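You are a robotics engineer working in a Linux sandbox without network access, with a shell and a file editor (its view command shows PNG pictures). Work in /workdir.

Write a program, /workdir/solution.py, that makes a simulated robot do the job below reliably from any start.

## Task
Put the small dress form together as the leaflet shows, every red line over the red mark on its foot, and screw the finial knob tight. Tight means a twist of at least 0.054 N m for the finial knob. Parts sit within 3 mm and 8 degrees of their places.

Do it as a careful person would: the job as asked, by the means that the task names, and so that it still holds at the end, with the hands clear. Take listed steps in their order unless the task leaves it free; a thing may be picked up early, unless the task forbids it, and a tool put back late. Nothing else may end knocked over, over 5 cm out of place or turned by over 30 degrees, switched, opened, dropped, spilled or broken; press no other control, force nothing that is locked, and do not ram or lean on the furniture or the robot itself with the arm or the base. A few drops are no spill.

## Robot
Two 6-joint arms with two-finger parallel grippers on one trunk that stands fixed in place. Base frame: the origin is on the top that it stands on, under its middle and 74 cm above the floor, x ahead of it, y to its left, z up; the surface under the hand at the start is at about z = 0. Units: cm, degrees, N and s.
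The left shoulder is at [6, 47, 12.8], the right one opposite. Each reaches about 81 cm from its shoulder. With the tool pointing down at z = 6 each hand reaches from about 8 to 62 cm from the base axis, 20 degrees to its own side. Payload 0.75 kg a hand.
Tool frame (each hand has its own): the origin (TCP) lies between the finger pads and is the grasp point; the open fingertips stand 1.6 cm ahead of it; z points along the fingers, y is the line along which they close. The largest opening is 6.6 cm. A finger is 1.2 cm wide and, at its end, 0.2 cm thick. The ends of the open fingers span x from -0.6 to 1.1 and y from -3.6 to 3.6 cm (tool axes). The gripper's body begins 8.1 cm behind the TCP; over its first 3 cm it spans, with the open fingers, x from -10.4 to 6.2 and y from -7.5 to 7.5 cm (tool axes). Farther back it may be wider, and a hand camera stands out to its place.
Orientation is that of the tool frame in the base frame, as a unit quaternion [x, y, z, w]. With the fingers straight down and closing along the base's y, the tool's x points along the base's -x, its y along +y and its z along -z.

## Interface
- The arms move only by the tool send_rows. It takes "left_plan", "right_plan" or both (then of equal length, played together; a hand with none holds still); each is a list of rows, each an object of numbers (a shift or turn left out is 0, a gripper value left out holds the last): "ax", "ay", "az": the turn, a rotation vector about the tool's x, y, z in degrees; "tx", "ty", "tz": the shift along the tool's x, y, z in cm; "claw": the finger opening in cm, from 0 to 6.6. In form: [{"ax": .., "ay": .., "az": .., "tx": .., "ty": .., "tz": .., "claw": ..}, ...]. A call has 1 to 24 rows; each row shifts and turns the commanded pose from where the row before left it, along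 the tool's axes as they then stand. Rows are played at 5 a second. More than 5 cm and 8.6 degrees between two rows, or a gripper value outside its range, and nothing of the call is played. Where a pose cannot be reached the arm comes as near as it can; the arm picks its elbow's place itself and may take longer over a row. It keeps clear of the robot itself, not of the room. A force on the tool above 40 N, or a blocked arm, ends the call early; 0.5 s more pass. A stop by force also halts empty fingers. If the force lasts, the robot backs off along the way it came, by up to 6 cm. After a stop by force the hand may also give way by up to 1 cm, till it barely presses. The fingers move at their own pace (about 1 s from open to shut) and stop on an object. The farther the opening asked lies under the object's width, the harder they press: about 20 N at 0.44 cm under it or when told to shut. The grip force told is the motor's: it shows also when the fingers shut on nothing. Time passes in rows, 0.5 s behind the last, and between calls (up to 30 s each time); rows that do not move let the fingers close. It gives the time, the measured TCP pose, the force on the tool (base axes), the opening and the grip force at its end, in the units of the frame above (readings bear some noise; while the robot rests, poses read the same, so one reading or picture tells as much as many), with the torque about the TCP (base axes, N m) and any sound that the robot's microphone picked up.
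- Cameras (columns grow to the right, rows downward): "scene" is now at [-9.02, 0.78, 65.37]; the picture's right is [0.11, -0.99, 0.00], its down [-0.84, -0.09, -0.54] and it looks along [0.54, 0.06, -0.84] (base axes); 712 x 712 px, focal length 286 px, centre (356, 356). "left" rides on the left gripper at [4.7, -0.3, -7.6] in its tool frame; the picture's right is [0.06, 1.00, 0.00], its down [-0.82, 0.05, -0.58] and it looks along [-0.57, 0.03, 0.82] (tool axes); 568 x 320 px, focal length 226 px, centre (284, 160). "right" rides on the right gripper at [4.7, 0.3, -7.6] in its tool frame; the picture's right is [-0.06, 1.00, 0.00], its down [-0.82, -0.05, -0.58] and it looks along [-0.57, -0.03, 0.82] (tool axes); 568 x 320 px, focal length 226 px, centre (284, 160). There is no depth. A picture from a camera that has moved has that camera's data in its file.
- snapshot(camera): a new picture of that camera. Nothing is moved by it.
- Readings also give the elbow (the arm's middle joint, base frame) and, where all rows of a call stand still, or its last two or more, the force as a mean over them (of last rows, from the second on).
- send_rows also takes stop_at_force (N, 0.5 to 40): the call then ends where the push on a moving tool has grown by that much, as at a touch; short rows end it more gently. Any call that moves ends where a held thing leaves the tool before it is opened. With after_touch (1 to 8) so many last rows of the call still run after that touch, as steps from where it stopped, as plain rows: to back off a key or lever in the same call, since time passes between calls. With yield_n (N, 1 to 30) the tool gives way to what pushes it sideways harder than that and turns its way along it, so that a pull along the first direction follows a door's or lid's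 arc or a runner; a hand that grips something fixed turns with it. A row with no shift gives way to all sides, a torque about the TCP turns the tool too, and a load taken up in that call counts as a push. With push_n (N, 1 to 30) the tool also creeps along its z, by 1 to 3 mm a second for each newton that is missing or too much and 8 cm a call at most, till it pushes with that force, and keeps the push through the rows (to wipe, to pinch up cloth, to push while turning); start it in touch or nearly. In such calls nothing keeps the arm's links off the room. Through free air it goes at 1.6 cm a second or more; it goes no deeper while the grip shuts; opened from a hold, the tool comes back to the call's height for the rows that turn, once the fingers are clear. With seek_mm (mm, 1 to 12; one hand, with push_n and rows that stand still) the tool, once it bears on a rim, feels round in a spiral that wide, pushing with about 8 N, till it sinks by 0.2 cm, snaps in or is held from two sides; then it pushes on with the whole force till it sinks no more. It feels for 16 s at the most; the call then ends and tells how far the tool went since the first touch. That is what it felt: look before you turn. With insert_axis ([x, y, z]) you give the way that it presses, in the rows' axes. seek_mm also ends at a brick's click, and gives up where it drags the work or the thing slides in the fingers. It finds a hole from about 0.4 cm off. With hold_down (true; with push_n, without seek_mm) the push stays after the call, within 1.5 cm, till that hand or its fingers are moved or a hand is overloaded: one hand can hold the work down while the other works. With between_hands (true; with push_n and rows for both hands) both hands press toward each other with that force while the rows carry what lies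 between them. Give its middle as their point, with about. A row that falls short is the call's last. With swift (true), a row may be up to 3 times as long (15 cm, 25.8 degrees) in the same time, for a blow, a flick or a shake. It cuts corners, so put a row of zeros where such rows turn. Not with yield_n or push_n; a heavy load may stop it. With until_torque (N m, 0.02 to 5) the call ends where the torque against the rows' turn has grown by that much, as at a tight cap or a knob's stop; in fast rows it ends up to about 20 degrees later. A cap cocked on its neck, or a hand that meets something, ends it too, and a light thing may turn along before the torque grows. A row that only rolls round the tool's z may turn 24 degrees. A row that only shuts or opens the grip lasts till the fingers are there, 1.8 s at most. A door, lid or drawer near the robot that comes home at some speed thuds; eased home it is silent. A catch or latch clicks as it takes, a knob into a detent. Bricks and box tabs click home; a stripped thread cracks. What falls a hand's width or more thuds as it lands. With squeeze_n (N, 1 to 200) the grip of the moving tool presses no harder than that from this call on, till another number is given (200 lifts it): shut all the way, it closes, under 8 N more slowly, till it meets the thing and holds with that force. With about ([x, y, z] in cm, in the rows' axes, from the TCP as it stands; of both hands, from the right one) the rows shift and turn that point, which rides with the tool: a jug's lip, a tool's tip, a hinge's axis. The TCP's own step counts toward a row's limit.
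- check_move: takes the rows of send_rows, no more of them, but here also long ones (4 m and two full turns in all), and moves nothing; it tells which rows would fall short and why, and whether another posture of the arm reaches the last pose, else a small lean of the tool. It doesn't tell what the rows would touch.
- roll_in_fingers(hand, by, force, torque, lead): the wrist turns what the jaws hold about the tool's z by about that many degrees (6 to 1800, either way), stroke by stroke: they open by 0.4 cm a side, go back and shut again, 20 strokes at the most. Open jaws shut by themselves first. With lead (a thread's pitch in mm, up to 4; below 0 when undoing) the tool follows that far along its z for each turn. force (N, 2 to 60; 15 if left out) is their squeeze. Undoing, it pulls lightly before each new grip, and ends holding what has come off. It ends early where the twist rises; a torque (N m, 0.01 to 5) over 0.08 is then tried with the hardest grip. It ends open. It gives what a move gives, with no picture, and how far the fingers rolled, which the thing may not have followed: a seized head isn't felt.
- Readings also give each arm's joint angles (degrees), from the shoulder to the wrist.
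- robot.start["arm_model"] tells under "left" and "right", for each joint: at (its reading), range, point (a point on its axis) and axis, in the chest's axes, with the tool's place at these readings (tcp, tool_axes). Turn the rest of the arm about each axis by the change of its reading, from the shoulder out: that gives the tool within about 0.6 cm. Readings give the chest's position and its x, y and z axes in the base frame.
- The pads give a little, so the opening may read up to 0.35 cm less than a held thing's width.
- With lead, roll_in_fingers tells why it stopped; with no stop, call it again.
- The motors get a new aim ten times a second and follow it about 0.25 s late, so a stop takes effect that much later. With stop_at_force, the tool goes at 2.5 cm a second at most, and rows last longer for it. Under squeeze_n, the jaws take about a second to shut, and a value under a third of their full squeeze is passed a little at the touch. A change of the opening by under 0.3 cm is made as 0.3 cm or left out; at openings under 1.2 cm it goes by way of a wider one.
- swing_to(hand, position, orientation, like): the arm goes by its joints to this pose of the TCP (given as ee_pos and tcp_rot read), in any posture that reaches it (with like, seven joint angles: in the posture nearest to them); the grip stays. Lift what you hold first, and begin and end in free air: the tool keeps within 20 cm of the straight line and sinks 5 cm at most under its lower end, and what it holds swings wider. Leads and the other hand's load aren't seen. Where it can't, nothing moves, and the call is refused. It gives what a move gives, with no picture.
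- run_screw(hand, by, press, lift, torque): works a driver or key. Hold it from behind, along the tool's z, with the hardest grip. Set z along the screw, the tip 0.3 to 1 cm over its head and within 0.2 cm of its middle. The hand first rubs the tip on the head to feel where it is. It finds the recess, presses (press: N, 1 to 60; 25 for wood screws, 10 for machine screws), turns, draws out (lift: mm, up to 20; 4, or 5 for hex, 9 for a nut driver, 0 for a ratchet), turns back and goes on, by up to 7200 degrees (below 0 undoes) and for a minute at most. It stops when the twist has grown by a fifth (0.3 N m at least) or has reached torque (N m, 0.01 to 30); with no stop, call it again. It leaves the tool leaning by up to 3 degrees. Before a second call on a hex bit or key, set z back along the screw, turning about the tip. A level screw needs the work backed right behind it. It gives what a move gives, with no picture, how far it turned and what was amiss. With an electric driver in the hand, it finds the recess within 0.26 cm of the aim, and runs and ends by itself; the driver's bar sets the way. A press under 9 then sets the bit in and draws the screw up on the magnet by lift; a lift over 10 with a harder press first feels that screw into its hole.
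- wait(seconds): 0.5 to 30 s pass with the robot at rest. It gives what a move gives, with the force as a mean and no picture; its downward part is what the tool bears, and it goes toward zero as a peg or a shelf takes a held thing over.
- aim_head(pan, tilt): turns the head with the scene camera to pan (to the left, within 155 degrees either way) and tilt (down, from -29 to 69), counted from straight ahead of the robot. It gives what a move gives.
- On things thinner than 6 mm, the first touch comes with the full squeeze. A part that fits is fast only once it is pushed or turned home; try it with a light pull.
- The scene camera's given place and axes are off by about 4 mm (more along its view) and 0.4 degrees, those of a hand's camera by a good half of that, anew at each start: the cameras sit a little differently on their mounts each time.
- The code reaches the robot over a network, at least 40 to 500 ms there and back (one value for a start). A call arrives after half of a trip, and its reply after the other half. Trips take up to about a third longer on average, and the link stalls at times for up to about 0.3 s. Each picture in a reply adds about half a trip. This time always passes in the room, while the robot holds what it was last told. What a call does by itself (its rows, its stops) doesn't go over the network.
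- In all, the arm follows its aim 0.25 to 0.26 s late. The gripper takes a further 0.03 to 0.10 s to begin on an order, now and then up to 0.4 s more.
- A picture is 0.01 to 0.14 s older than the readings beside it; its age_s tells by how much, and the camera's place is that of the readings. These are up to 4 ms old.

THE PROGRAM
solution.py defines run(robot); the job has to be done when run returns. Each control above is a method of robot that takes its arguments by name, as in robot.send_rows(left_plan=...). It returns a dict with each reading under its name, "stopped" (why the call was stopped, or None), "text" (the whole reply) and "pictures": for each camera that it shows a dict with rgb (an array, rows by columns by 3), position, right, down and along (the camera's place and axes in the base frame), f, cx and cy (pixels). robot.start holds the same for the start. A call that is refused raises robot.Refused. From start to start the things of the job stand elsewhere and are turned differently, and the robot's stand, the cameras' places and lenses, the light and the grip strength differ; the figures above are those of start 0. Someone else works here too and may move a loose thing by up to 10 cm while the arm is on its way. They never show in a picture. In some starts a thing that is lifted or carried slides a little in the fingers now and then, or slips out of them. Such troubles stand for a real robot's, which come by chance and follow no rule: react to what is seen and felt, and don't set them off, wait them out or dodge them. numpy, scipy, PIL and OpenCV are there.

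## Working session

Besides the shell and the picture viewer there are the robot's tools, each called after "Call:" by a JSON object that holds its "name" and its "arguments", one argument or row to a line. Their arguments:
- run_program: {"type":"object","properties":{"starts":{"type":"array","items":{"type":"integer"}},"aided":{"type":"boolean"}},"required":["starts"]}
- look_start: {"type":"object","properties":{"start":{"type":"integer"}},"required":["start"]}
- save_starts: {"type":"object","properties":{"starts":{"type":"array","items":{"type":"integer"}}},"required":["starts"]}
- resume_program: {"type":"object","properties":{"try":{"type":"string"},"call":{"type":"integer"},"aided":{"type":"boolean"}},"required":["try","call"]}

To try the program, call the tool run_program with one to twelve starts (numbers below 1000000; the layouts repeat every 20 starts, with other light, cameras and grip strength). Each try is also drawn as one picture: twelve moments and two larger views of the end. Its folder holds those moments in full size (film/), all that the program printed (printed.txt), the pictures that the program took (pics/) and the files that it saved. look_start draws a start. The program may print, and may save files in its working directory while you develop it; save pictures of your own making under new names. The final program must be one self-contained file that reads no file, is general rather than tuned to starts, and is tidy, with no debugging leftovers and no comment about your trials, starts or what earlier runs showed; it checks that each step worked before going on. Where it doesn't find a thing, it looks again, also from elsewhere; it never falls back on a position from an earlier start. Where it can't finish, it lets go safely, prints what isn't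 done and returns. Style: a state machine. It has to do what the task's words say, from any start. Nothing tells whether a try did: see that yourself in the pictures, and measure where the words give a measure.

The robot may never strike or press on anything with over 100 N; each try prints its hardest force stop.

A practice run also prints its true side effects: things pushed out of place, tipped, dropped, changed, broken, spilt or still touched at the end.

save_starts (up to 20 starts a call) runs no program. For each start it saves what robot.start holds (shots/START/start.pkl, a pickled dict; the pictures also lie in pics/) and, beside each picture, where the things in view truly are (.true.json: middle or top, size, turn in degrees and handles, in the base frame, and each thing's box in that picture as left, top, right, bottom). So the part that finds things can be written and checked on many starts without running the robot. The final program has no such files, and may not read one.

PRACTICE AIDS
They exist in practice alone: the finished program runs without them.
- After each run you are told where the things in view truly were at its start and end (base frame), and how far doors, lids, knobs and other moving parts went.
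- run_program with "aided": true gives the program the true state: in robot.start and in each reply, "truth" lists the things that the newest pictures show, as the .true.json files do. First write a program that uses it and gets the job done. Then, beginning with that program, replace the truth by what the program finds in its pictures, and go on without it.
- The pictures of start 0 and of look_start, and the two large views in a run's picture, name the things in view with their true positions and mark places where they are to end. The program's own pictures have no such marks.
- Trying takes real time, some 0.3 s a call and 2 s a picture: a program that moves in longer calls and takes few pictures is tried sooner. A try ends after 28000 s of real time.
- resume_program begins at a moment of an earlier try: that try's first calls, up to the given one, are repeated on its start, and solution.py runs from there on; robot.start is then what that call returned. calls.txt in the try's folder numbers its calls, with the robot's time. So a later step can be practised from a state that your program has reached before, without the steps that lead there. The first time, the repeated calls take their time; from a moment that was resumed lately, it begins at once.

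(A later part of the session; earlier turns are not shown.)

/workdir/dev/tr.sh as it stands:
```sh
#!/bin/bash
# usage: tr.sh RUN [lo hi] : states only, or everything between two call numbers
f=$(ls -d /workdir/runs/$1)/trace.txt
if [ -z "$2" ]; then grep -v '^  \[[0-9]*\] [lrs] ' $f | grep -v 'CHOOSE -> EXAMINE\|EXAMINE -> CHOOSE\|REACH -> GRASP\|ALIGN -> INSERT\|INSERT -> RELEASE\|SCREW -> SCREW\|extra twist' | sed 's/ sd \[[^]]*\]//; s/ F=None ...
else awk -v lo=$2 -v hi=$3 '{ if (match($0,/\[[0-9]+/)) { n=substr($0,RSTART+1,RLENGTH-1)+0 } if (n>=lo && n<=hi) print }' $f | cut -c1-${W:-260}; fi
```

Call:
{"name": "run_program", "arguments": {
  "starts": [224,234,236,221,223,225,226,227],
  "aided": true
}}

```text
start 224: the program ran to its end; ended at 1056 s after 595 calls; force stops 0; side effects: none; picture: runs/022_start224/film.png
truly, at the start (base frame, cm): dress form foot middle [43.9, 2.3, 2.3], turned -174.0 degrees; turned column middle [11.1, -18.6, 1.4], turned -107.0 degrees; hem cage middle [23.1, 3.8, 3.0], turned -32.0 degrees; hip section middle [41.4, -11.4, 3.5], turned -116.0 degrees; waist section middle [45.1, 36.7, 3.2], turned -108.0 degrees; bust section middle [38.2, 13.9, 3.6], turned 80.0 degrees; shoulder section middle [24.4, -34.1, 3.2], turned 158.0 degrees; neck section middle [36.1, 36.8, 2.5], turned 20.0 degrees; finial knob middle [51.8, -24.3, 1.4], turned 82.0 degrees; dress form work board middle [33.5, 1.0, 0.5], turned -90.0 degrees; dress form leaflet middle [61.5, 1.0, 13.3], turned -90.0 degrees
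truly, at the end (base frame, cm): dress form foot middle [24.0, -12.2, 2.3], turned -164.0 degrees; turned column middle [24.0, -12.2, 6.4], turned -164.0 degrees; hem cage middle [24.0, -12.2, 7.0], turned 17.0 degrees; hip section middle [24.0, -12.4, 11.7], turned -165.0 degrees; waist section middle [24.0, -12.4, 15.4], turned -167.0 degrees; bust section middle [23.9, -12.0, 19.2], turned -165.0 degrees; shoulder section middle [23.9, -12.1, 23.0], turned -164.0 degrees; neck section middle [23.9, -12.4, 25.7], turned -164.0 degrees; finial knob middle [23.9, -12.4, 27.6], turned -5.0 degrees
ALIGN: something stands where the left arm is to go
Done: the form is put together and its knob is tight.
[595 1056s] built 9

start 234: the program ran to its end; ended at 1263 s after 563 calls; force stops 0; side effects: none; picture: runs/022_start234/film.png
truly, at the start (base frame, cm): dress form foot middle [30.3, -4.2, 2.3], turned -112.0 degrees; turned column middle [19.0, -15.5, 4.8], turned -88.0 degrees; hem cage middle [24.0, 12.3, 3.0], turned 107.0 degrees; hip section middle [36.1, -18.0, 3.5], turned 50.0 degrees; waist section middle [27.7, 27.9, 3.2], turned -48.0 degrees; bust section middle [39.6, 17.8, 3.6], turned -64.0 degrees; shoulder section middle [25.4, -26.6, 3.2], turned -61.0 degrees; neck section middle [53.9, 20.3, 1.3], turned -100.0 degrees; finial knob middle [44.8, -40.8, 2.2], turned 78.0 degrees; dress form work board middle [33.5, -4.0, 0.5], turned -90.0 degrees; dress form leaflet middle [61.1, -4.1, 13.3], turned -91.0 degrees
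truly, at the end (base frame, cm): dress form foot middle [27.5, -13.6, 2.3], turned -159.0 degrees; turned column middle [27.5, -13.6, 6.4], turned 110.0 degrees; hem cage middle [27.5, -13.6, 7.0], turned 20.0 degrees; hip section middle [27.5, -13.7, 11.7], turned -160.0 degrees; waist section middle [27.5, -13.7, 15.4], turned -159.0 degrees; bust section middle [27.3, -13.3, 19.2], turned -159.0 degrees; shoulder section middle [28.7, -21.1, 3.8], turned 141.0 degrees; neck section middle [53.9, 20.3, 1.3], turned -100.0 degrees; finial knob middle [44.8, -40.8, 2.2], turned 78.0 degrees; dress form work board middle [33.5, -4.0, 0.5], turned -90.0 degrees; dress form leaflet middle [61.1, -4.1, 13.3], turned -91.0 degrees
REACH: the hem cage is not where it was
ALIGN: the right arm was stopped in row 21 (right hand): the held thing left the tool; the commanded pose is n
REACH: the shoulder is not where it was
REACH: the shoulder is not where it was
REACH: the shoulder is not where it was
SURVEY: not found: shoulder
Not done: these parts are not fitted or not tight: shoulder, neck, knob
[563 1263s] built 6

start 236: the program ran to its end; ended at 1135 s after 624 calls; force stops 0; side effects: none; picture: runs/022_start236/film.png
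truly, at the start (base frame, cm): dress form foot middle [30.1, -4.4, 2.3], turned -75.0 degrees; turned column middle [21.2, -16.3, 4.8], turned 39.0 degrees; hem cage middle [22.8, 9.0, 3.0], turned 20.0 degrees; hip section middle [33.5, -17.1, 3.5], turned -148.0 degrees; waist section middle [30.8, 21.6, 3.2], turned 111.0 degrees; bust section middle [40.3, 13.5, 3.6], turned 72.0 degrees; shoulder section middle [27.7, -39.2, 3.2], turned -37.0 degrees; neck section middle [52.1, 28.3, 1.3], turned -103.0 degrees; finial knob middle [44.8, -30.1, 2.2], turned -51.0 degrees; dress form work board middle [32.8, -3.5, 0.5], turned -89.0 degrees; dress form leaflet middle [61.7, -3.4, 13.3], turned -90.0 degrees
truly, at the end (base frame, cm): dress form foot middle [23.8, -8.4, 2.3], turned -164.0 degrees; turned column middle [23.8, -8.4, 6.4], turned 19.0 degrees; hem cage middle [23.8, -8.4, 7.0], turned 22.0 degrees; hip section middle [23.8, -8.5, 11.7], turned -160.0 degrees; waist section middle [23.8, -8.5, 15.4], turned -163.0 degrees; bust section middle [23.6, -8.1, 19.2], turned -164.0 degrees; shoulder section middle [23.7, -8.3, 23.0], turned -164.0 degrees; neck section middle [23.7, -8.5, 25.7], turned 16.0 degrees; finial knob middle [23.7, -8.5, 27.6], turned 102.0 degrees; dress form work board middle [32.8, -3.5, 0.5], turned -89.0 degrees; dress form leaflet middle [61.7, -3.4, 13.3], turned -90.0 degrees
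SCREW: the right arm was stopped in row 8 (right hand): the held thing left the tool; the commanded pose is no
Done: the form is put together and its knob is tight.
[624 1135s] built 9

start 221: the program ran to its end; ended at 1025 s after 585 calls; force stops 0; side effects: none; picture: runs/022_start221/film.png
truly, at the start (base frame, cm): dress form foot middle [40.4, -1.9, 2.3], turned -92.0 degrees; turned column middle [23.1, -12.0, 4.8], turned 68.0 degrees; hem cage middle [25.9, 0.5, 3.0], turned 36.0 degrees; hip section middle [48.7, -24.2, 3.5], turned 12.0 degrees; waist section middle [38.4, 33.9, 3.2], turned -168.0 degrees; bust section middle [47.4, 10.0, 3.6], turned 78.0 degrees; shoulder section middle [22.0, -26.2, 3.2], turned 44.0 degrees; neck section middle [36.9, 22.0, 2.5], turned 74.0 degrees; finial knob middle [40.7, -37.8, 2.2], turned 52.0 degrees; dress form work board middle [37.4, -1.7, 0.5], turned -92.0 degrees; dress form leaflet middle [66.5, -4.0, 13.3], turned -90.0 degrees
truly, at the end (base frame, cm): dress form foot middle [31.0, -16.2, 2.3], turned -158.0 degrees; turned column middle [31.0, -16.3, 6.4], turned -67.0 degrees; hem cage middle [31.0, -16.3, 7.0], turned 26.0 degrees; hip section middle [31.0, -16.4, 11.7], turned -157.0 degrees; waist section middle [31.0, -16.3, 15.4], turned -159.0 degrees; bust section middle [30.9, -16.0, 19.2], turned -159.0 degrees; shoulder section middle [30.9, -16.1, 23.0], turned -158.0 degrees; neck section middle [30.9, -16.3, 25.7], turned -70.0 degrees; finial knob middle [30.9, -16.3, 27.6], turned 74.0 degrees; dress form work board middle [37.4, -1.7, 0.5], turned -92.0 degrees
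ALIGN: the other hand finds no view of the form
ALIGN: the other hand finds no view of the form
ALIGN: the other hand finds no view of the form
ALIGN: the other hand finds no view of the form
ALIGN: the other hand finds no view of the form
ALIGN: the other hand finds no view of the form
Done: the form is put together and its knob is tight.
[585 1025s] built 9

start 223: the program ran to its end; ended at 908 s after 564 calls; force stops 0; side effects: none; picture: runs/022_start223/film.png
truly, at the start (base frame, cm): dress form foot middle [36.4, 2.1, 2.3], turned 23.0 degrees; turned column middle [22.2, -6.3, 4.8], turned 67.0 degrees; hem cage middle [20.7, 10.5, 2.8], turned -69.0 degrees; hip section middle [38.3, -11.4, 3.5], turned -90.0 degrees; waist section middle [33.5, 17.9, 3.2], turned -135.0 degrees; bust section middle [49.8, 2.4, 3.6], turned 123.0 degrees; shoulder section middle [29.0, -25.9, 3.2], turned -59.0 degrees; neck section middle [52.1, 31.2, 2.5], turned 109.0 degrees; finial knob middle [49.8, -24.8, 2.2], turned -2.0 degrees; dress form work board middle [37.4, 3.3, 0.5], turned -93.0 degrees; dress form leaflet middle [66.5, 6.0, 13.3], turned -90.0 degrees
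truly, at the end (base frame, cm): dress form foot middle [28.1, -12.7, 2.3], turned 21.0 degrees; turned column middle [28.1, -12.7, 6.4], turned -65.0 degrees; hem cage middle [28.1, -12.8, 7.0], turned -153.0 degrees; hip section middle [28.0, -12.6, 11.7], turned 25.0 degrees; waist section middle [28.1, -12.7, 15.4], turned 21.0 degrees; bust section middle [28.2, -13.1, 19.2], turned 21.0 degrees; shoulder section middle [28.1, -13.0, 23.0], turned 21.0 degrees; neck section middle [28.0, -12.8, 25.7], turned -73.0 degrees; finial knob middle [28.0, -12.8, 27.6], turned -72.0 degrees; dress form work board middle [37.4, 3.3, 0.5], turned -93.0 degrees
Done: the form is put together and its knob is tight.
[564 908s] built 9

start 225: the program ran to its end; ended at 982 s after 571 calls; force stops 0; side effects: none; picture: runs/022_start225/film.png
truly, at the start (base frame, cm): dress form foot middle [36.0, 6.1, 2.3], turned 176.0 degrees; turned column middle [25.1, -8.6, 4.8], turned 69.0 degrees; hem cage middle [26.6, 18.5, 3.0], turned 164.0 degrees; hip section middle [49.5, -11.9, 3.5], turned -94.0 degrees; waist section middle [36.3, 41.4, 3.2], turned 66.0 degrees; bust section middle [43.5, 18.5, 3.6], turned 57.0 degrees; shoulder section middle [27.9, -25.3, 3.2], turned -8.0 degrees; neck section middle [51.5, 36.2, 2.5], turned 170.0 degrees; finial knob middle [36.5, -17.2, 2.2], turned -162.0 degrees; dress form work board middle [37.0, 8.5, 0.5], turned -89.0 degrees; dress form leaflet middle [65.3, 7.1, 13.3], turned -89.0 degrees
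truly, at the end (base frame, cm): dress form foot middle [27.3, 12.7, 2.3], turned 161.0 degrees; turned column middle [27.3, 12.7, 6.4], turned 162.0 degrees; hem cage middle [27.3, 12.7, 7.0], turned 165.0 degrees; hip section middle [27.2, 12.6, 11.7], turned 163.0 degrees; waist section middle [27.2, 12.6, 15.4], turned 159.0 degrees; bust section middle [27.3, 13.0, 19.2], turned 160.0 degrees; shoulder section middle [27.2, 12.8, 23.0], turned 160.0 degrees; neck section middle [27.2, 12.7, 25.7], turned -112.0 degrees; finial knob middle [27.2, 12.7, 27.6], turned 87.0 degrees; dress form work board middle [36.9, 8.5, 0.5], turned -89.0 degrees; dress form leaflet middle [65.3, 7.1, 13.3], turned -89.0 degrees
Done: the form is put together and its knob is tight.
[571 982s] built 9

start 226: the program ran to its end; ended at 1001 s after 524 calls; force stops 0; side effects: none; picture: runs/022_start226/film.png
truly, at the start (base frame, cm): dress form foot middle [46.2, -6.3, 2.3], turned 27.0 degrees; turned column middle [22.6, 1.3, 4.8], turned -145.0 degrees; hem cage middle [22.3, 14.3, 3.0], turned -7.0 degrees; hip section middle [47.4, -22.3, 3.5], turned 85.0 degrees; waist section middle [44.2, 34.8, 3.2], turned -52.0 degrees; bust section middle [40.5, 8.9, 3.6], turned 87.0 degrees; shoulder section middle [22.3, -24.0, 3.2], turned 148.0 degrees; neck section middle [33.6, 35.2, 2.5], turned 112.0 degrees; finial knob middle [48.0, -38.2, 2.2], turned -51.0 degrees; dress form work board middle [36.6, -2.7, 0.5], turned -91.0 degrees; dress form leaflet middle [65.8, -6.4, 13.3], turned -91.0 degrees
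truly, at the end (base frame, cm): dress form foot middle [27.2, -12.3, 2.3], turned 18.0 degrees; turned column middle [27.2, -12.3, 6.4], turned -71.0 degrees; hem cage middle [27.2, -12.3, 7.0], turned 19.0 degrees; hip section middle [27.1, -12.2, 11.7], turned 17.0 degrees; waist section middle [27.1, -12.2, 15.4], turned 14.0 degrees; bust section middle [27.3, -12.6, 19.2], turned 18.0 degrees; shoulder section middle [27.2, -12.5, 23.0], turned 18.0 degrees; neck section middle [27.2, -12.3, 25.7], turned -166.0 degrees; finial knob middle [27.2, -12.3, 27.6], turned 100.0 degrees; dress form work board middle [36.6, -2.7, 0.5], turned -91.0 degrees; dress form leaflet middle [65.8, -6.4, 13.3], turned -91.0 degrees
Done: the form is put together and its knob is tight.
[524 1001s] built 9

start 227: the program ran to its end; ended at 971 s after 568 calls; force stops 0; side effects: none; picture: runs/022_start227/film.png
truly, at the start (base frame, cm): dress form foot middle [40.6, 0.7, 2.3], turned -95.0 degrees; turned column middle [23.8, 3.1, 4.8], turned -174.0 degrees; hem cage middle [23.3, 13.3, 3.0], turned 135.0 degrees; hip section middle [45.8, -15.4, 3.5], turned 151.0 degrees; waist section middle [34.8, 34.2, 3.2], turned 157.0 degrees; bust section middle [43.5, 23.9, 3.6], turned -94.0 degrees; shoulder section middle [22.1, -25.9, 3.2], turned 21.0 degrees; neck section middle [44.3, 36.2, 2.5], turned 6.0 degrees; finial knob middle [49.1, -23.1, 2.2], turned 37.0 degrees; dress form work board middle [35.9, 2.4, 0.5], turned -90.0 degrees; dress form leaflet middle [64.7, 2.3, 13.3], turned -87.0 degrees
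truly, at the end (base frame, cm): dress form foot middle [26.3, -12.6, 2.3], turned -162.0 degrees; turned column middle [26.3, -12.6, 6.4], turned 21.0 degrees; hem cage middle [26.3, -12.6, 7.0], turned 23.0 degrees; hip section middle [26.3, -12.8, 11.7], turned -159.0 degrees; waist section middle [26.3, -12.8, 15.4], turned -162.0 degrees; bust section middle [26.1, -12.4, 19.2], turned -162.0 degrees; shoulder section middle [26.2, -12.6, 23.0], turned -162.0 degrees; neck section middle [26.3, -12.8, 25.7], turned 18.0 degrees; finial knob middle [26.3, -12.8, 27.6], turned 145.0 degrees; dress form work board middle [35.8, 2.3, 0.5], turned -90.0 degrees
SCREW: the right arm was stopped in row 5 (right hand): the held thing left the tool; the commanded pose is no
Done: the form is put together and its knob is tight.
[568 971s] built 9
```

```bash
cd /workdir; W=150 dev/tr.sh 022_start234 | sed -n '/shoulder right/,$p' | head -60; W=200 dev/tr.sh 022_start234 300 420 | grep "close-up\|shoulder n=\|shoulder not" | cut -c1-140; python - <<'E'
import pickle
log=pickle.load(open('/workdir/runs/022_start234/log.pkl','rb'))
for c,k,r in log[::-1]:
    t=[t for t in r.get('truth',[]) if t['name'].startswith('shoulder')]
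    if t: print(t[0]); break
E
```

```text
[308 604s] CHOOSE -> REACH shoulder right way=0 fits=True from [ 25.86 -26.2 ] tilt 0 to [ 27.84 -13.35] tilt 0 hand tilt 0/0
[322 635s] GRASP -> ALIGN shoulder w=1.08 inhand [ 0.06 -0.01 -0.06]
  [325] send_rows -> stopped in row 21 (right hand): the held thing left the tool; the commanded pose is now the measured one | right joints allow a t
ALIGN: the right arm was stopped in row 21 (right hand): the held thing left the tool; the commanded pose is now the measured one
[327 653s] RECOVER -> CHECK_FORM 
[338 672s] CHECK_FORM -> SURVEY 
[340 677s] SURVEY -> CHOOSE 
[347 697s] CHOOSE -> SURVEY 
[349 703s] SURVEY -> CHOOSE 
[356 724s] CHOOSE -> REACH shoulder right way=0 fits=False from [ 28.49 -21.05] tilt 0 to [22.64  4.36] tilt 0 hand tilt 15/15
REACH: the shoulder is not where it was
[362 738s] RECOVER -> CHECK_FORM 
[372 755s] CHECK_FORM -> SURVEY 
[374 760s] SURVEY -> CHOOSE 
[381 780s] CHOOSE -> SURVEY 
[383 786s] SURVEY -> CHOOSE 
[390 807s] CHOOSE -> REACH shoulder right way=0 fits=True from [ 28.48 -21.15] tilt 0 to [ 27.8  -13.36] tilt 0 hand tilt 15/15
REACH: the shoulder is not where it was
[396 824s] RECOVER -> CHECK_FORM 
[407 844s] CHECK_FORM -> SURVEY 
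[409 849s] SURVEY -> CHOOSE 
[416 870s] CHOOSE -> SURVEY 
[418 876s] SURVEY -> CHOOSE 
[425 896s] CHOOSE -> SURVEY 
[427 902s] SURVEY -> SWEEP 
[438 931s] SWEEP -> CHOOSE  cpu 1.0
[445 946s] CHOOSE -> SURVEY 
[448 954s] SURVEY -> CHOOSE 
[455 975s] CHOOSE -> REACH shoulder right way=90 fits=False from [ 30.61 -19.96] tilt 111 to [21.59  3.33] tilt 40 hand tilt 29/50
REACH: the shoulder is not where it was
[463 992s] RECOVER -> CHECK_FORM 
[473 1011s] CHECK_FORM -> SURVEY 
[475 1016s] SURVEY -> CHOOSE 
[482 1036s] CHOOSE -> SURVEY 
[484 1042s] SURVEY -> CHOOSE 
[491 1063s] CHOOSE -> SURVEY 
[493 1069s] SURVEY -> SWEEP 
[498 1081s] SWEEP -> CHOOSE 
  [502] close-up nothing
[502 1094s] CHOOSE -> SURVEY 
[504 1100s] SURVEY -> CHOOSE 
[511 1120s] CHOOSE -> SURVEY 
[513 1126s] SURVEY -> CHOOSE 
[520 1147s] CHOOSE -> SURVEY 
[522 1153s] SURVEY -> SWEEP 
[536 1187s] SWEEP -> CHOOSE  cpu 1.1
[543 1202s] CHOOSE -> SURVEY 
[546 1210s] SURVEY -> CHOOSE 
[553 1231s] CHOOSE -> SURVEY 
[555 1237s] SURVEY -> CHOOSE 
[562 1257s] CHOOSE -> SURVEY 
SURVEY: not found: shoulder
[562 1257s] SURVEY -> LEAVE 
[563 1263s] LEAVE -> DONE 
Not done: these parts are not fitted or not tight: shoulder, neck, knob
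  [313] r shoulder n=226 share=0.86 moved=[ 0.03  0.02  0.03 -0.04 -0.19 -0.15]
  [317] r shoulder n=210 share=0.86 moved=[-0.01  0.01  0.02  0.01  0.   -0.05]
  [322] r shoulder n=141 share=0.89 moved=[-0.04  0.04  0.04 -0.12  0.28 -0.11]
  [332] r shoulder n=168 share=0.25 moved=[-0.06 -0.24 -0.38  1.4  -0.63 -4.59]
  [334] r shoulder n=170 share=0.15 moved=[-0.16  0.53  0.35  1.95 -1.4   4.62]
  [342] r close-up shoulder share 0.51 lead 0.03 red 0.00 tilt 107
  [345] r close-up shoulder share 0.40 lead 0.05 red 0.09 tilt 0
  [347] r close-up shoulder share 0.40 lead 0.16 red 0.00 tilt 120
  [351] r close-up shoulder share 0.44 lead 0.03 red 0.00 tilt 0
  [354] r close-up shoulder share 0.40 lead 0.20 red 0.15 tilt 0
  [356] r close-up shoulder share 0.43 lead 0.05 red 0.00 tilt 0
  [360] r shoulder n=218 share=0.16 moved=[ 0.16 -0.14  0.03  0.37 -0.13  1.14]
  [366] r shoulder n=179 share=0.25 moved=[ 0.06 -0.49 -0.11  0.73  1.28  0.23]
  [368] r shoulder n=149 share=0.20 moved=[-0.2   0.02 -0.68 -1.41  1.39  0.32]
  [376] r close-up shoulder share 0.54 lead 0.00 red 0.00 tilt 105
  [379] r close-up shoulder share 0.40 lead 0.03 red 0.13 tilt 0
  [381] r close-up shoulder share 0.37 lead 0.04 red 0.00 tilt 117
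  [385] r close-up shoulder share 0.41 lead 0.01 red 0.00 tilt 0
  [388] r close-up shoulder share 0.42 lead 0.21 red 0.21 tilt 0
  [390] r close-up shoulder share 0.37 lead 0.09 red 0.00 tilt 121
  [394] r shoulder n=214 share=0.16 moved=[-0.01  0.01  0.    0.08 -0.18 -1.82]
  [401] r shoulder n=177 share=0.24 moved=[ 0.04 -0.57 -0.    3.16 -0.4  -5.48]
  [403] r shoulder n=175 share=0.25 moved=[ 0.02 -0.45 -0.14  2.71  0.06 -3.1 ]
  [411] r close-up shoulder share 0.43 lead 0.02 red 0.00 tilt 0
  [414] r close-up shoulder share 0.41 lead 0.02 red 0.08 tilt 0
  [416] r close-up shoulder share 0.42 lead 0.09 red 0.00 tilt 110
  [420] r close-up shoulder share 0.44 lead 0.03 red 0.00 tilt 0
{'name': 'shoulder section', 'centre': [28.7, -21.1, 3.8], 'size': [8.5, 5.1, 4.6], 'yaw': 141.0, 'tilt': 14, 'foot_top_z': [0.5, 7.1]}
```

```bash
cd /workdir; ls; wc -l src/*.py; ls runs | tail -30; cat build.sh
```

```text
build.sh
dev
pics
runs
shots
solution.py
src
start0
    99 src/a_geometry.py
   184 src/b_shape.py
   208 src/c_view.py
    78 src/d_kinematics.py
   112 src/e_belief.py
   234 src/f_parts.py
   180 src/g_arm.py
   344 src/h_rig.py
   220 src/i_search.py
   265 src/k_plans.py
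   749 src/m_job.py
  2673 total
017_start22
017_start23
017_start24
017_start28
017_start31
017_start33
017_start34
017_start35
017_start36
017_start39
018_start40
018_start44
018_start54
020_start60
020_start61
020_start62
020_start63
020_start64
020_start74
021_start202
021_start204
021_start214
022_start221
022_start223
022_start224
022_start225
022_start226
022_start227
022_start234
022_start236
#!/bin/bash
# usage: build.sh [extra dev files]
cd /workdir
python - "$@" <<'P'
import glob,sys
parts=[open(f).read().strip('\n') for f in sorted(glob.glob('src/[a-z]_*.py'))+sys.argv[1:]]
open('solution.py','w').write('\n\n\n'.join(parts)+'\n')
P
python -c "import ast;ast.parse(open('solution.py').read())"
```

```bash
cd /workdir; cat src/i_search.py
```

```text
# ----------------------------------------------------------------------------
# Finding loose parts by their silhouettes
# ----------------------------------------------------------------------------

FINER = 4  # silhouettes are drawn at this many times the picture's scale
SURFACE_KINDS = (OUTLINE, CREASE, DARK_LINE, RED_LINE)


@dataclass
class Sighting:
    name: str
    place: np.ndarray  # in the board's frame
    score: float  # the pixels that speak for it, less those against it
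    area: float


@dataclass
class Match:
    name: str
    start: np.ndarray  # the rough place that the fit began at
    doubt: np.ndarray
    fit: Fit
    rating: float

    def differs(self, other):
        """Whether the other is more than the same pose again."""
        change = inverse(self.fit.pose) @ other.fit.pose
        symmetry = KIT[self.name].symmetry
        turned = symmetry < 4 and abs(wrap(yaw_of(change), 360 / symmetry)) > 30
        return other.name != self.name or tilt_of(change) > 25 or turned


def colour_gap(tone, colour):
    """How far tones are from a part's colour, in units of what light and shade make of it."""
    change = tone - np.log(np.add(colour, 25))
    return np.sqrt((blueness(change) / 0.08) ** 2 + (redness(change) / 0.035) ** 2 + (change.mean(-1) / 0.3) ** 2)


def disc(size):
    return cv2.getStructuringElement(cv2.MORPH_ELLIPSE, (size | 1, size | 1))


def outlined(view, span):
    """The pixels that lie between sharp edges up to span pixels apart. Light and shade have soft ones."""
    slopes = norm(np.dstack([cv2.Sobel(view.tone, -1, *order) for order in ((1, 0), (0, 1))]))
    return cv2.morphologyEx((slopes > 0.3).astype(np.uint8), cv2.MORPH_CLOSE, disc(span)) > 0


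def table_likeness(view, region, span):
    """From 0 to 1, how much each pixel looks like the white table top round it."""
    white = region & (blueness(view.tone) < 0.15) & (view.tone.mean(2) > 4.75)
    if white.any():
        white &= blueness(view.tone) > np.median(blueness(view.tone)[white]) - 0.03
    weights, size = white.astype(np.float32), (81, 81)
    change = view.tone - cv2.blur(view.tone * weights[..., None], size) / (cv2.blur(weights, size)[..., None] + 1e-6)
    likeness = ramp(blueness(change), -0.085, -0.035) * ramp(change.mean(2), -0.45, -0.2)
    likeness = np.where(outlined(view, span), likeness, 1).astype(np.float32)
    return cv2.morphologyEx(likeness, cv2.MORPH_OPEN, disc(span // 3))


class Search:
    """What a picture shows lying on the board and the table round it, besides the known parts."""

    def __init__(self, rig, view, known):
        self.view, self.camera = view, rig.belief.place(view.camera, "board")
        height, width = view.covered.shape
        pixels = np.dstack(np.meshgrid(np.arange(width), np.arange(height))).astype(float)
        top, ground = (view.ground(self.camera, pixels, z) for z in (BOARD_SIZE[2], 0))
        x, y, _ = np.moveaxis(carry(rig.belief.place("board"), ground), -1, 0)
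        rim = 0.1 + 1.2 * norm(ground - self.camera[:3, 3]) / view.focal
        on_board = beyond_board(top) < -rim
        on_table = np.minimum(beyond_board(top), beyond_board(ground)) > rim
        in_reach = (x > 2) & (x < 66) & (abs(y) < 56) & (view.covered == 0) & ~rig.backdrop(view)
        blue = ramp(blueness(view.tone), 0.1, 0.24)
        span = int(3 * view.focal / max(self.camera[2, 3], 18))
        bare = np.where(on_board, blue, np.maximum(blue, table_likeness(view, on_table & in_reach, span)))
        self.bare = (bare * in_reach).astype(np.float32)
        self.filled = ((1 - bare) * in_reach * (on_board | on_table)).astype(np.float32)
        self.known = [(KIT[name].shape, rig.belief.place(name, view.camera)) for name in known]
        for name in known:
            self.explain(name, rig.belief.place(name, "board"))

    def silhouette(self, name, place):
        """A part's share of each pixel in a box round it, and the box's first corner."""
        spots = self.view.project(carry(inverse(self.camera) @ place, KIT[name].shape.hoops))
        corner = np.floor(spots.min((0, 1))).astype(int) - 1
        width, height = np.minimum(np.ceil(spots.max((0, 1))).astype(int) - corner + 2, 400)
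        spots = np.rint((spots - corner + 0.5) * FINER - 0.5).astype(np.int32)
        mask = np.zeros((height * FINER, width * FINER), np.uint8)
        for band in np.concatenate([spots[:-1], spots[1:]], 1):
            cv2.fillConvexPoly(mask, cv2.convexHull(band), 255)
        return cv2.resize(mask, (width, height), interpolation=cv2.INTER_AREA) / np.float32(255), corner

    def explain(self, name, place):
        """Gives the pixels of a known part no more weight for any other."""
        points = carry(inverse(self.camera) @ place, KIT[name].shape.skin)
        if points[:, 2].min() > 2:
            hull = cv2.convexHull(np.rint(self.view.project(points)).astype(np.int32))
            cv2.polylines(self.filled, [hull], True, 0, 2 + int(0.7 * self.view.focal / points[:, 2].mean()))
            cv2.fillConvexPoly(self.filled, hull, 0)

    def evidence(self, name):
        """For each pixel, from -1 to 1, whether it shows this part."""
        likeness = ramp(colour_gap(self.view.tone, KIT[name].colour), 4, 2)
        return (self.filled * (1.3 * likeness - 0.3) - self.bare).astype(np.float32)

    def scores(self, evidence, mask, corner, reach):
        """The evidence under a silhouette, for each shift by up to reach pixels."""
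        size = mask.shape[::-1] + 2 * reach
        padded = cv2.warpAffine(evidence, np.c_[np.eye(2), reach - corner], tuple(map(int, size)))
        return cv2.matchTemplate(padded, mask, cv2.TM_CCORR)

    def scan(self, name, evidence, spot, reach):
        """The best place within reach pixels of spot for each posture of a part, best first."""
        part, sightings = KIT[name], []
        for posture in part.postures:
            place = self.placed(part, posture, spot)
            mask, corner = self.silhouette(name, place)
            _, score, _, step = cv2.minMaxLoc(self.scores(evidence, mask, corner, reach))
            score *= 1 - oddness(posture)
            sightings.append(Sighting(name, self.placed(part, posture, spot + step - reach), score, mask.sum()))
        return sorted(sightings, key=lambda sighting: -sighting.score)

    def placed(self, part, posture, spot):
        """The posture on the board, or else on the table, with its middle seen at spot."""
        for level in (BOARD_SIZE[2], 0):
            middle = self.view.ground(self.camera, spot, level + carry(posture, part.middle)[2])
            if beyond_board(middle) < 0.6:
                break
        return shift(*middle[:2], level) @ posture

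    def blobs(self):
        """Boxes (left, top, width, height, pixels) round what is not yet explained."""
        mask = cv2.morphologyEx((self.filled > 0.5).astype(np.uint8), cv2.MORPH_OPEN, np.ones((3, 3)))
        return [tuple(box) for box in cv2.connectedComponentsWithStats(mask)[2][1:] if box[4] >= 20]

    def sightings(self, names, blanks):
        """Rough places of those of these parts that show. Spots where a close look found nothing come last."""
        names, found, scans = list(names), [], {}

        def promise(sighting):
            middle = carry(sighting.place, KIT[sighting.name].middle)
            return sighting.score * 0.1 ** sum(norm(middle - blank) < 4 for blank in blanks)

        while names:
            blobs = self.blobs()
            for name in names:
                fresh = [blob for blob in blobs if (name, blob) not in scans]
                evidence = self.evidence(name) if fresh else None
                for blob in fresh:
                    scans[name, blob] = self.best_in(name, evidence, blob)
            options = [scans[name, blob] for name in names for blob in blobs if scans[name, blob]]
            if not options:
                break
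            found.append(max(options, key=promise))
            names.remove(found[-1].name)
            self.explain(found[-1].name, found[-1].place)
        return found

    def best_in(self, name, evidence, blob):
        left, top, width, height, _ = blob
        spot = np.array([left + width // 2, top + height // 2], float)
        area = self.silhouette(name, self.placed(KIT[name], KIT[name].postures[0], spot))[0].sum()
        if np.maximum(evidence[top:top + height, left:left + width], 0).sum() < 0.25 * area:
            return None
        best = self.scan(name, evidence, spot, np.array([width, height]) // 2 + 2)[0]
        return best if best.score > 0.22 * best.area else None

    def close_up(self, names, middle):
        """Fits of these parts to what lies near middle (board frame), the best rated first."""
        view, back = self.view, inverse(self.camera)
        middle = carry(back, middle)
        spot, reach = view.project(middle), np.full(2, int(2.2 * view.focal / middle[2]))
        evidence = {name: self.evidence(name) for name in names}
        options = sorted((sighting for name in names for sighting in self.scan(name, evidence[name], spot, reach)),
                         key=lambda sighting: -sighting.score)
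        top, chosen, matches = options[0].score, [], []
        for option in options:
            kin = [other.place[:3, 2] @ option.place[:3, 2] for other in chosen if other.name == option.name]
            new = len(kin) < (16 if KIT[option.name].radius < 2 else 6) and max(kin, default=0) < 0.93
            if new and option.score > max(0.7 * top, 0.2 * option.area):
                chosen.append(option)
        for option in chosen:
            name, part = option.name, KIT[option.name]
            doubt = lying_doubt(name, option.place)
            for angle in part.spins(option.place):
                start = option.place @ turn(2, angle)
                fit = view.fit(part.shape, back @ start, axes_of(back) @ doubt @ axes_of(back).T, self.known)
                if fit:
                    region = self.scores(evidence[name], *self.silhouette(name, self.camera @ fit.pose), 0 * reach)
                    rating = region.item() / top + fit.share(*SURFACE_KINDS) + fit.red_mark - oddness(start)
                    matches.append(Match(name, start, doubt, fit, rating))
        return sorted(matches, key=lambda match: -match.rating)

    def standing(self, name, place):
        """Whether a part is seen at its place: True, False, or None where the picture can't tell."""
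        mask, corner = self.silhouette(name, place)
        middle = carry(inverse(self.camera) @ place, KIT[name].middle)
        if middle[2] < 6 or self.view.camera != "scene camera" and norm(middle) > 38:
            return None
        centimetre = self.view.focal / middle[2]
        reach = np.full(2, int(3 * centimetre))
        scores = self.scores(self.evidence(name), mask, corner, reach) / (mask.sum() + 1)
        here, (_, best, _, step) = scores[tuple(reach)], cv2.minMaxLoc(scores)
        if here < -0.35 or best > max(here + 0.3, 0.3) and norm(step - reach) > 1.2 * centimetre:
            return False
        return True if here > 0.35 else None


def oddness(place):
    """A part is taken to stand upright unless it looks clearly otherwise."""
    return 0.08 * (tilt_of(place) > 45)


def lying_doubt(name, place):
    """The covariance of a rough place (board frame). Over the board's edge a part may be tilted."""
    beyond = beyond_board(carry(place, KIT[name].shape.skin))
    if beyond.min() < 0.3 and beyond.max() > 0.5:
        return spread((0.5, 0.5, 0.25), (6, 6, 9))
    return spread((0.4, 0.4, 0.03), (0.3, 0.3, 9)) if tilt_of(place) < 1 else spread((0.4, 0.4, 0.1), (6, 6, 9))
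```

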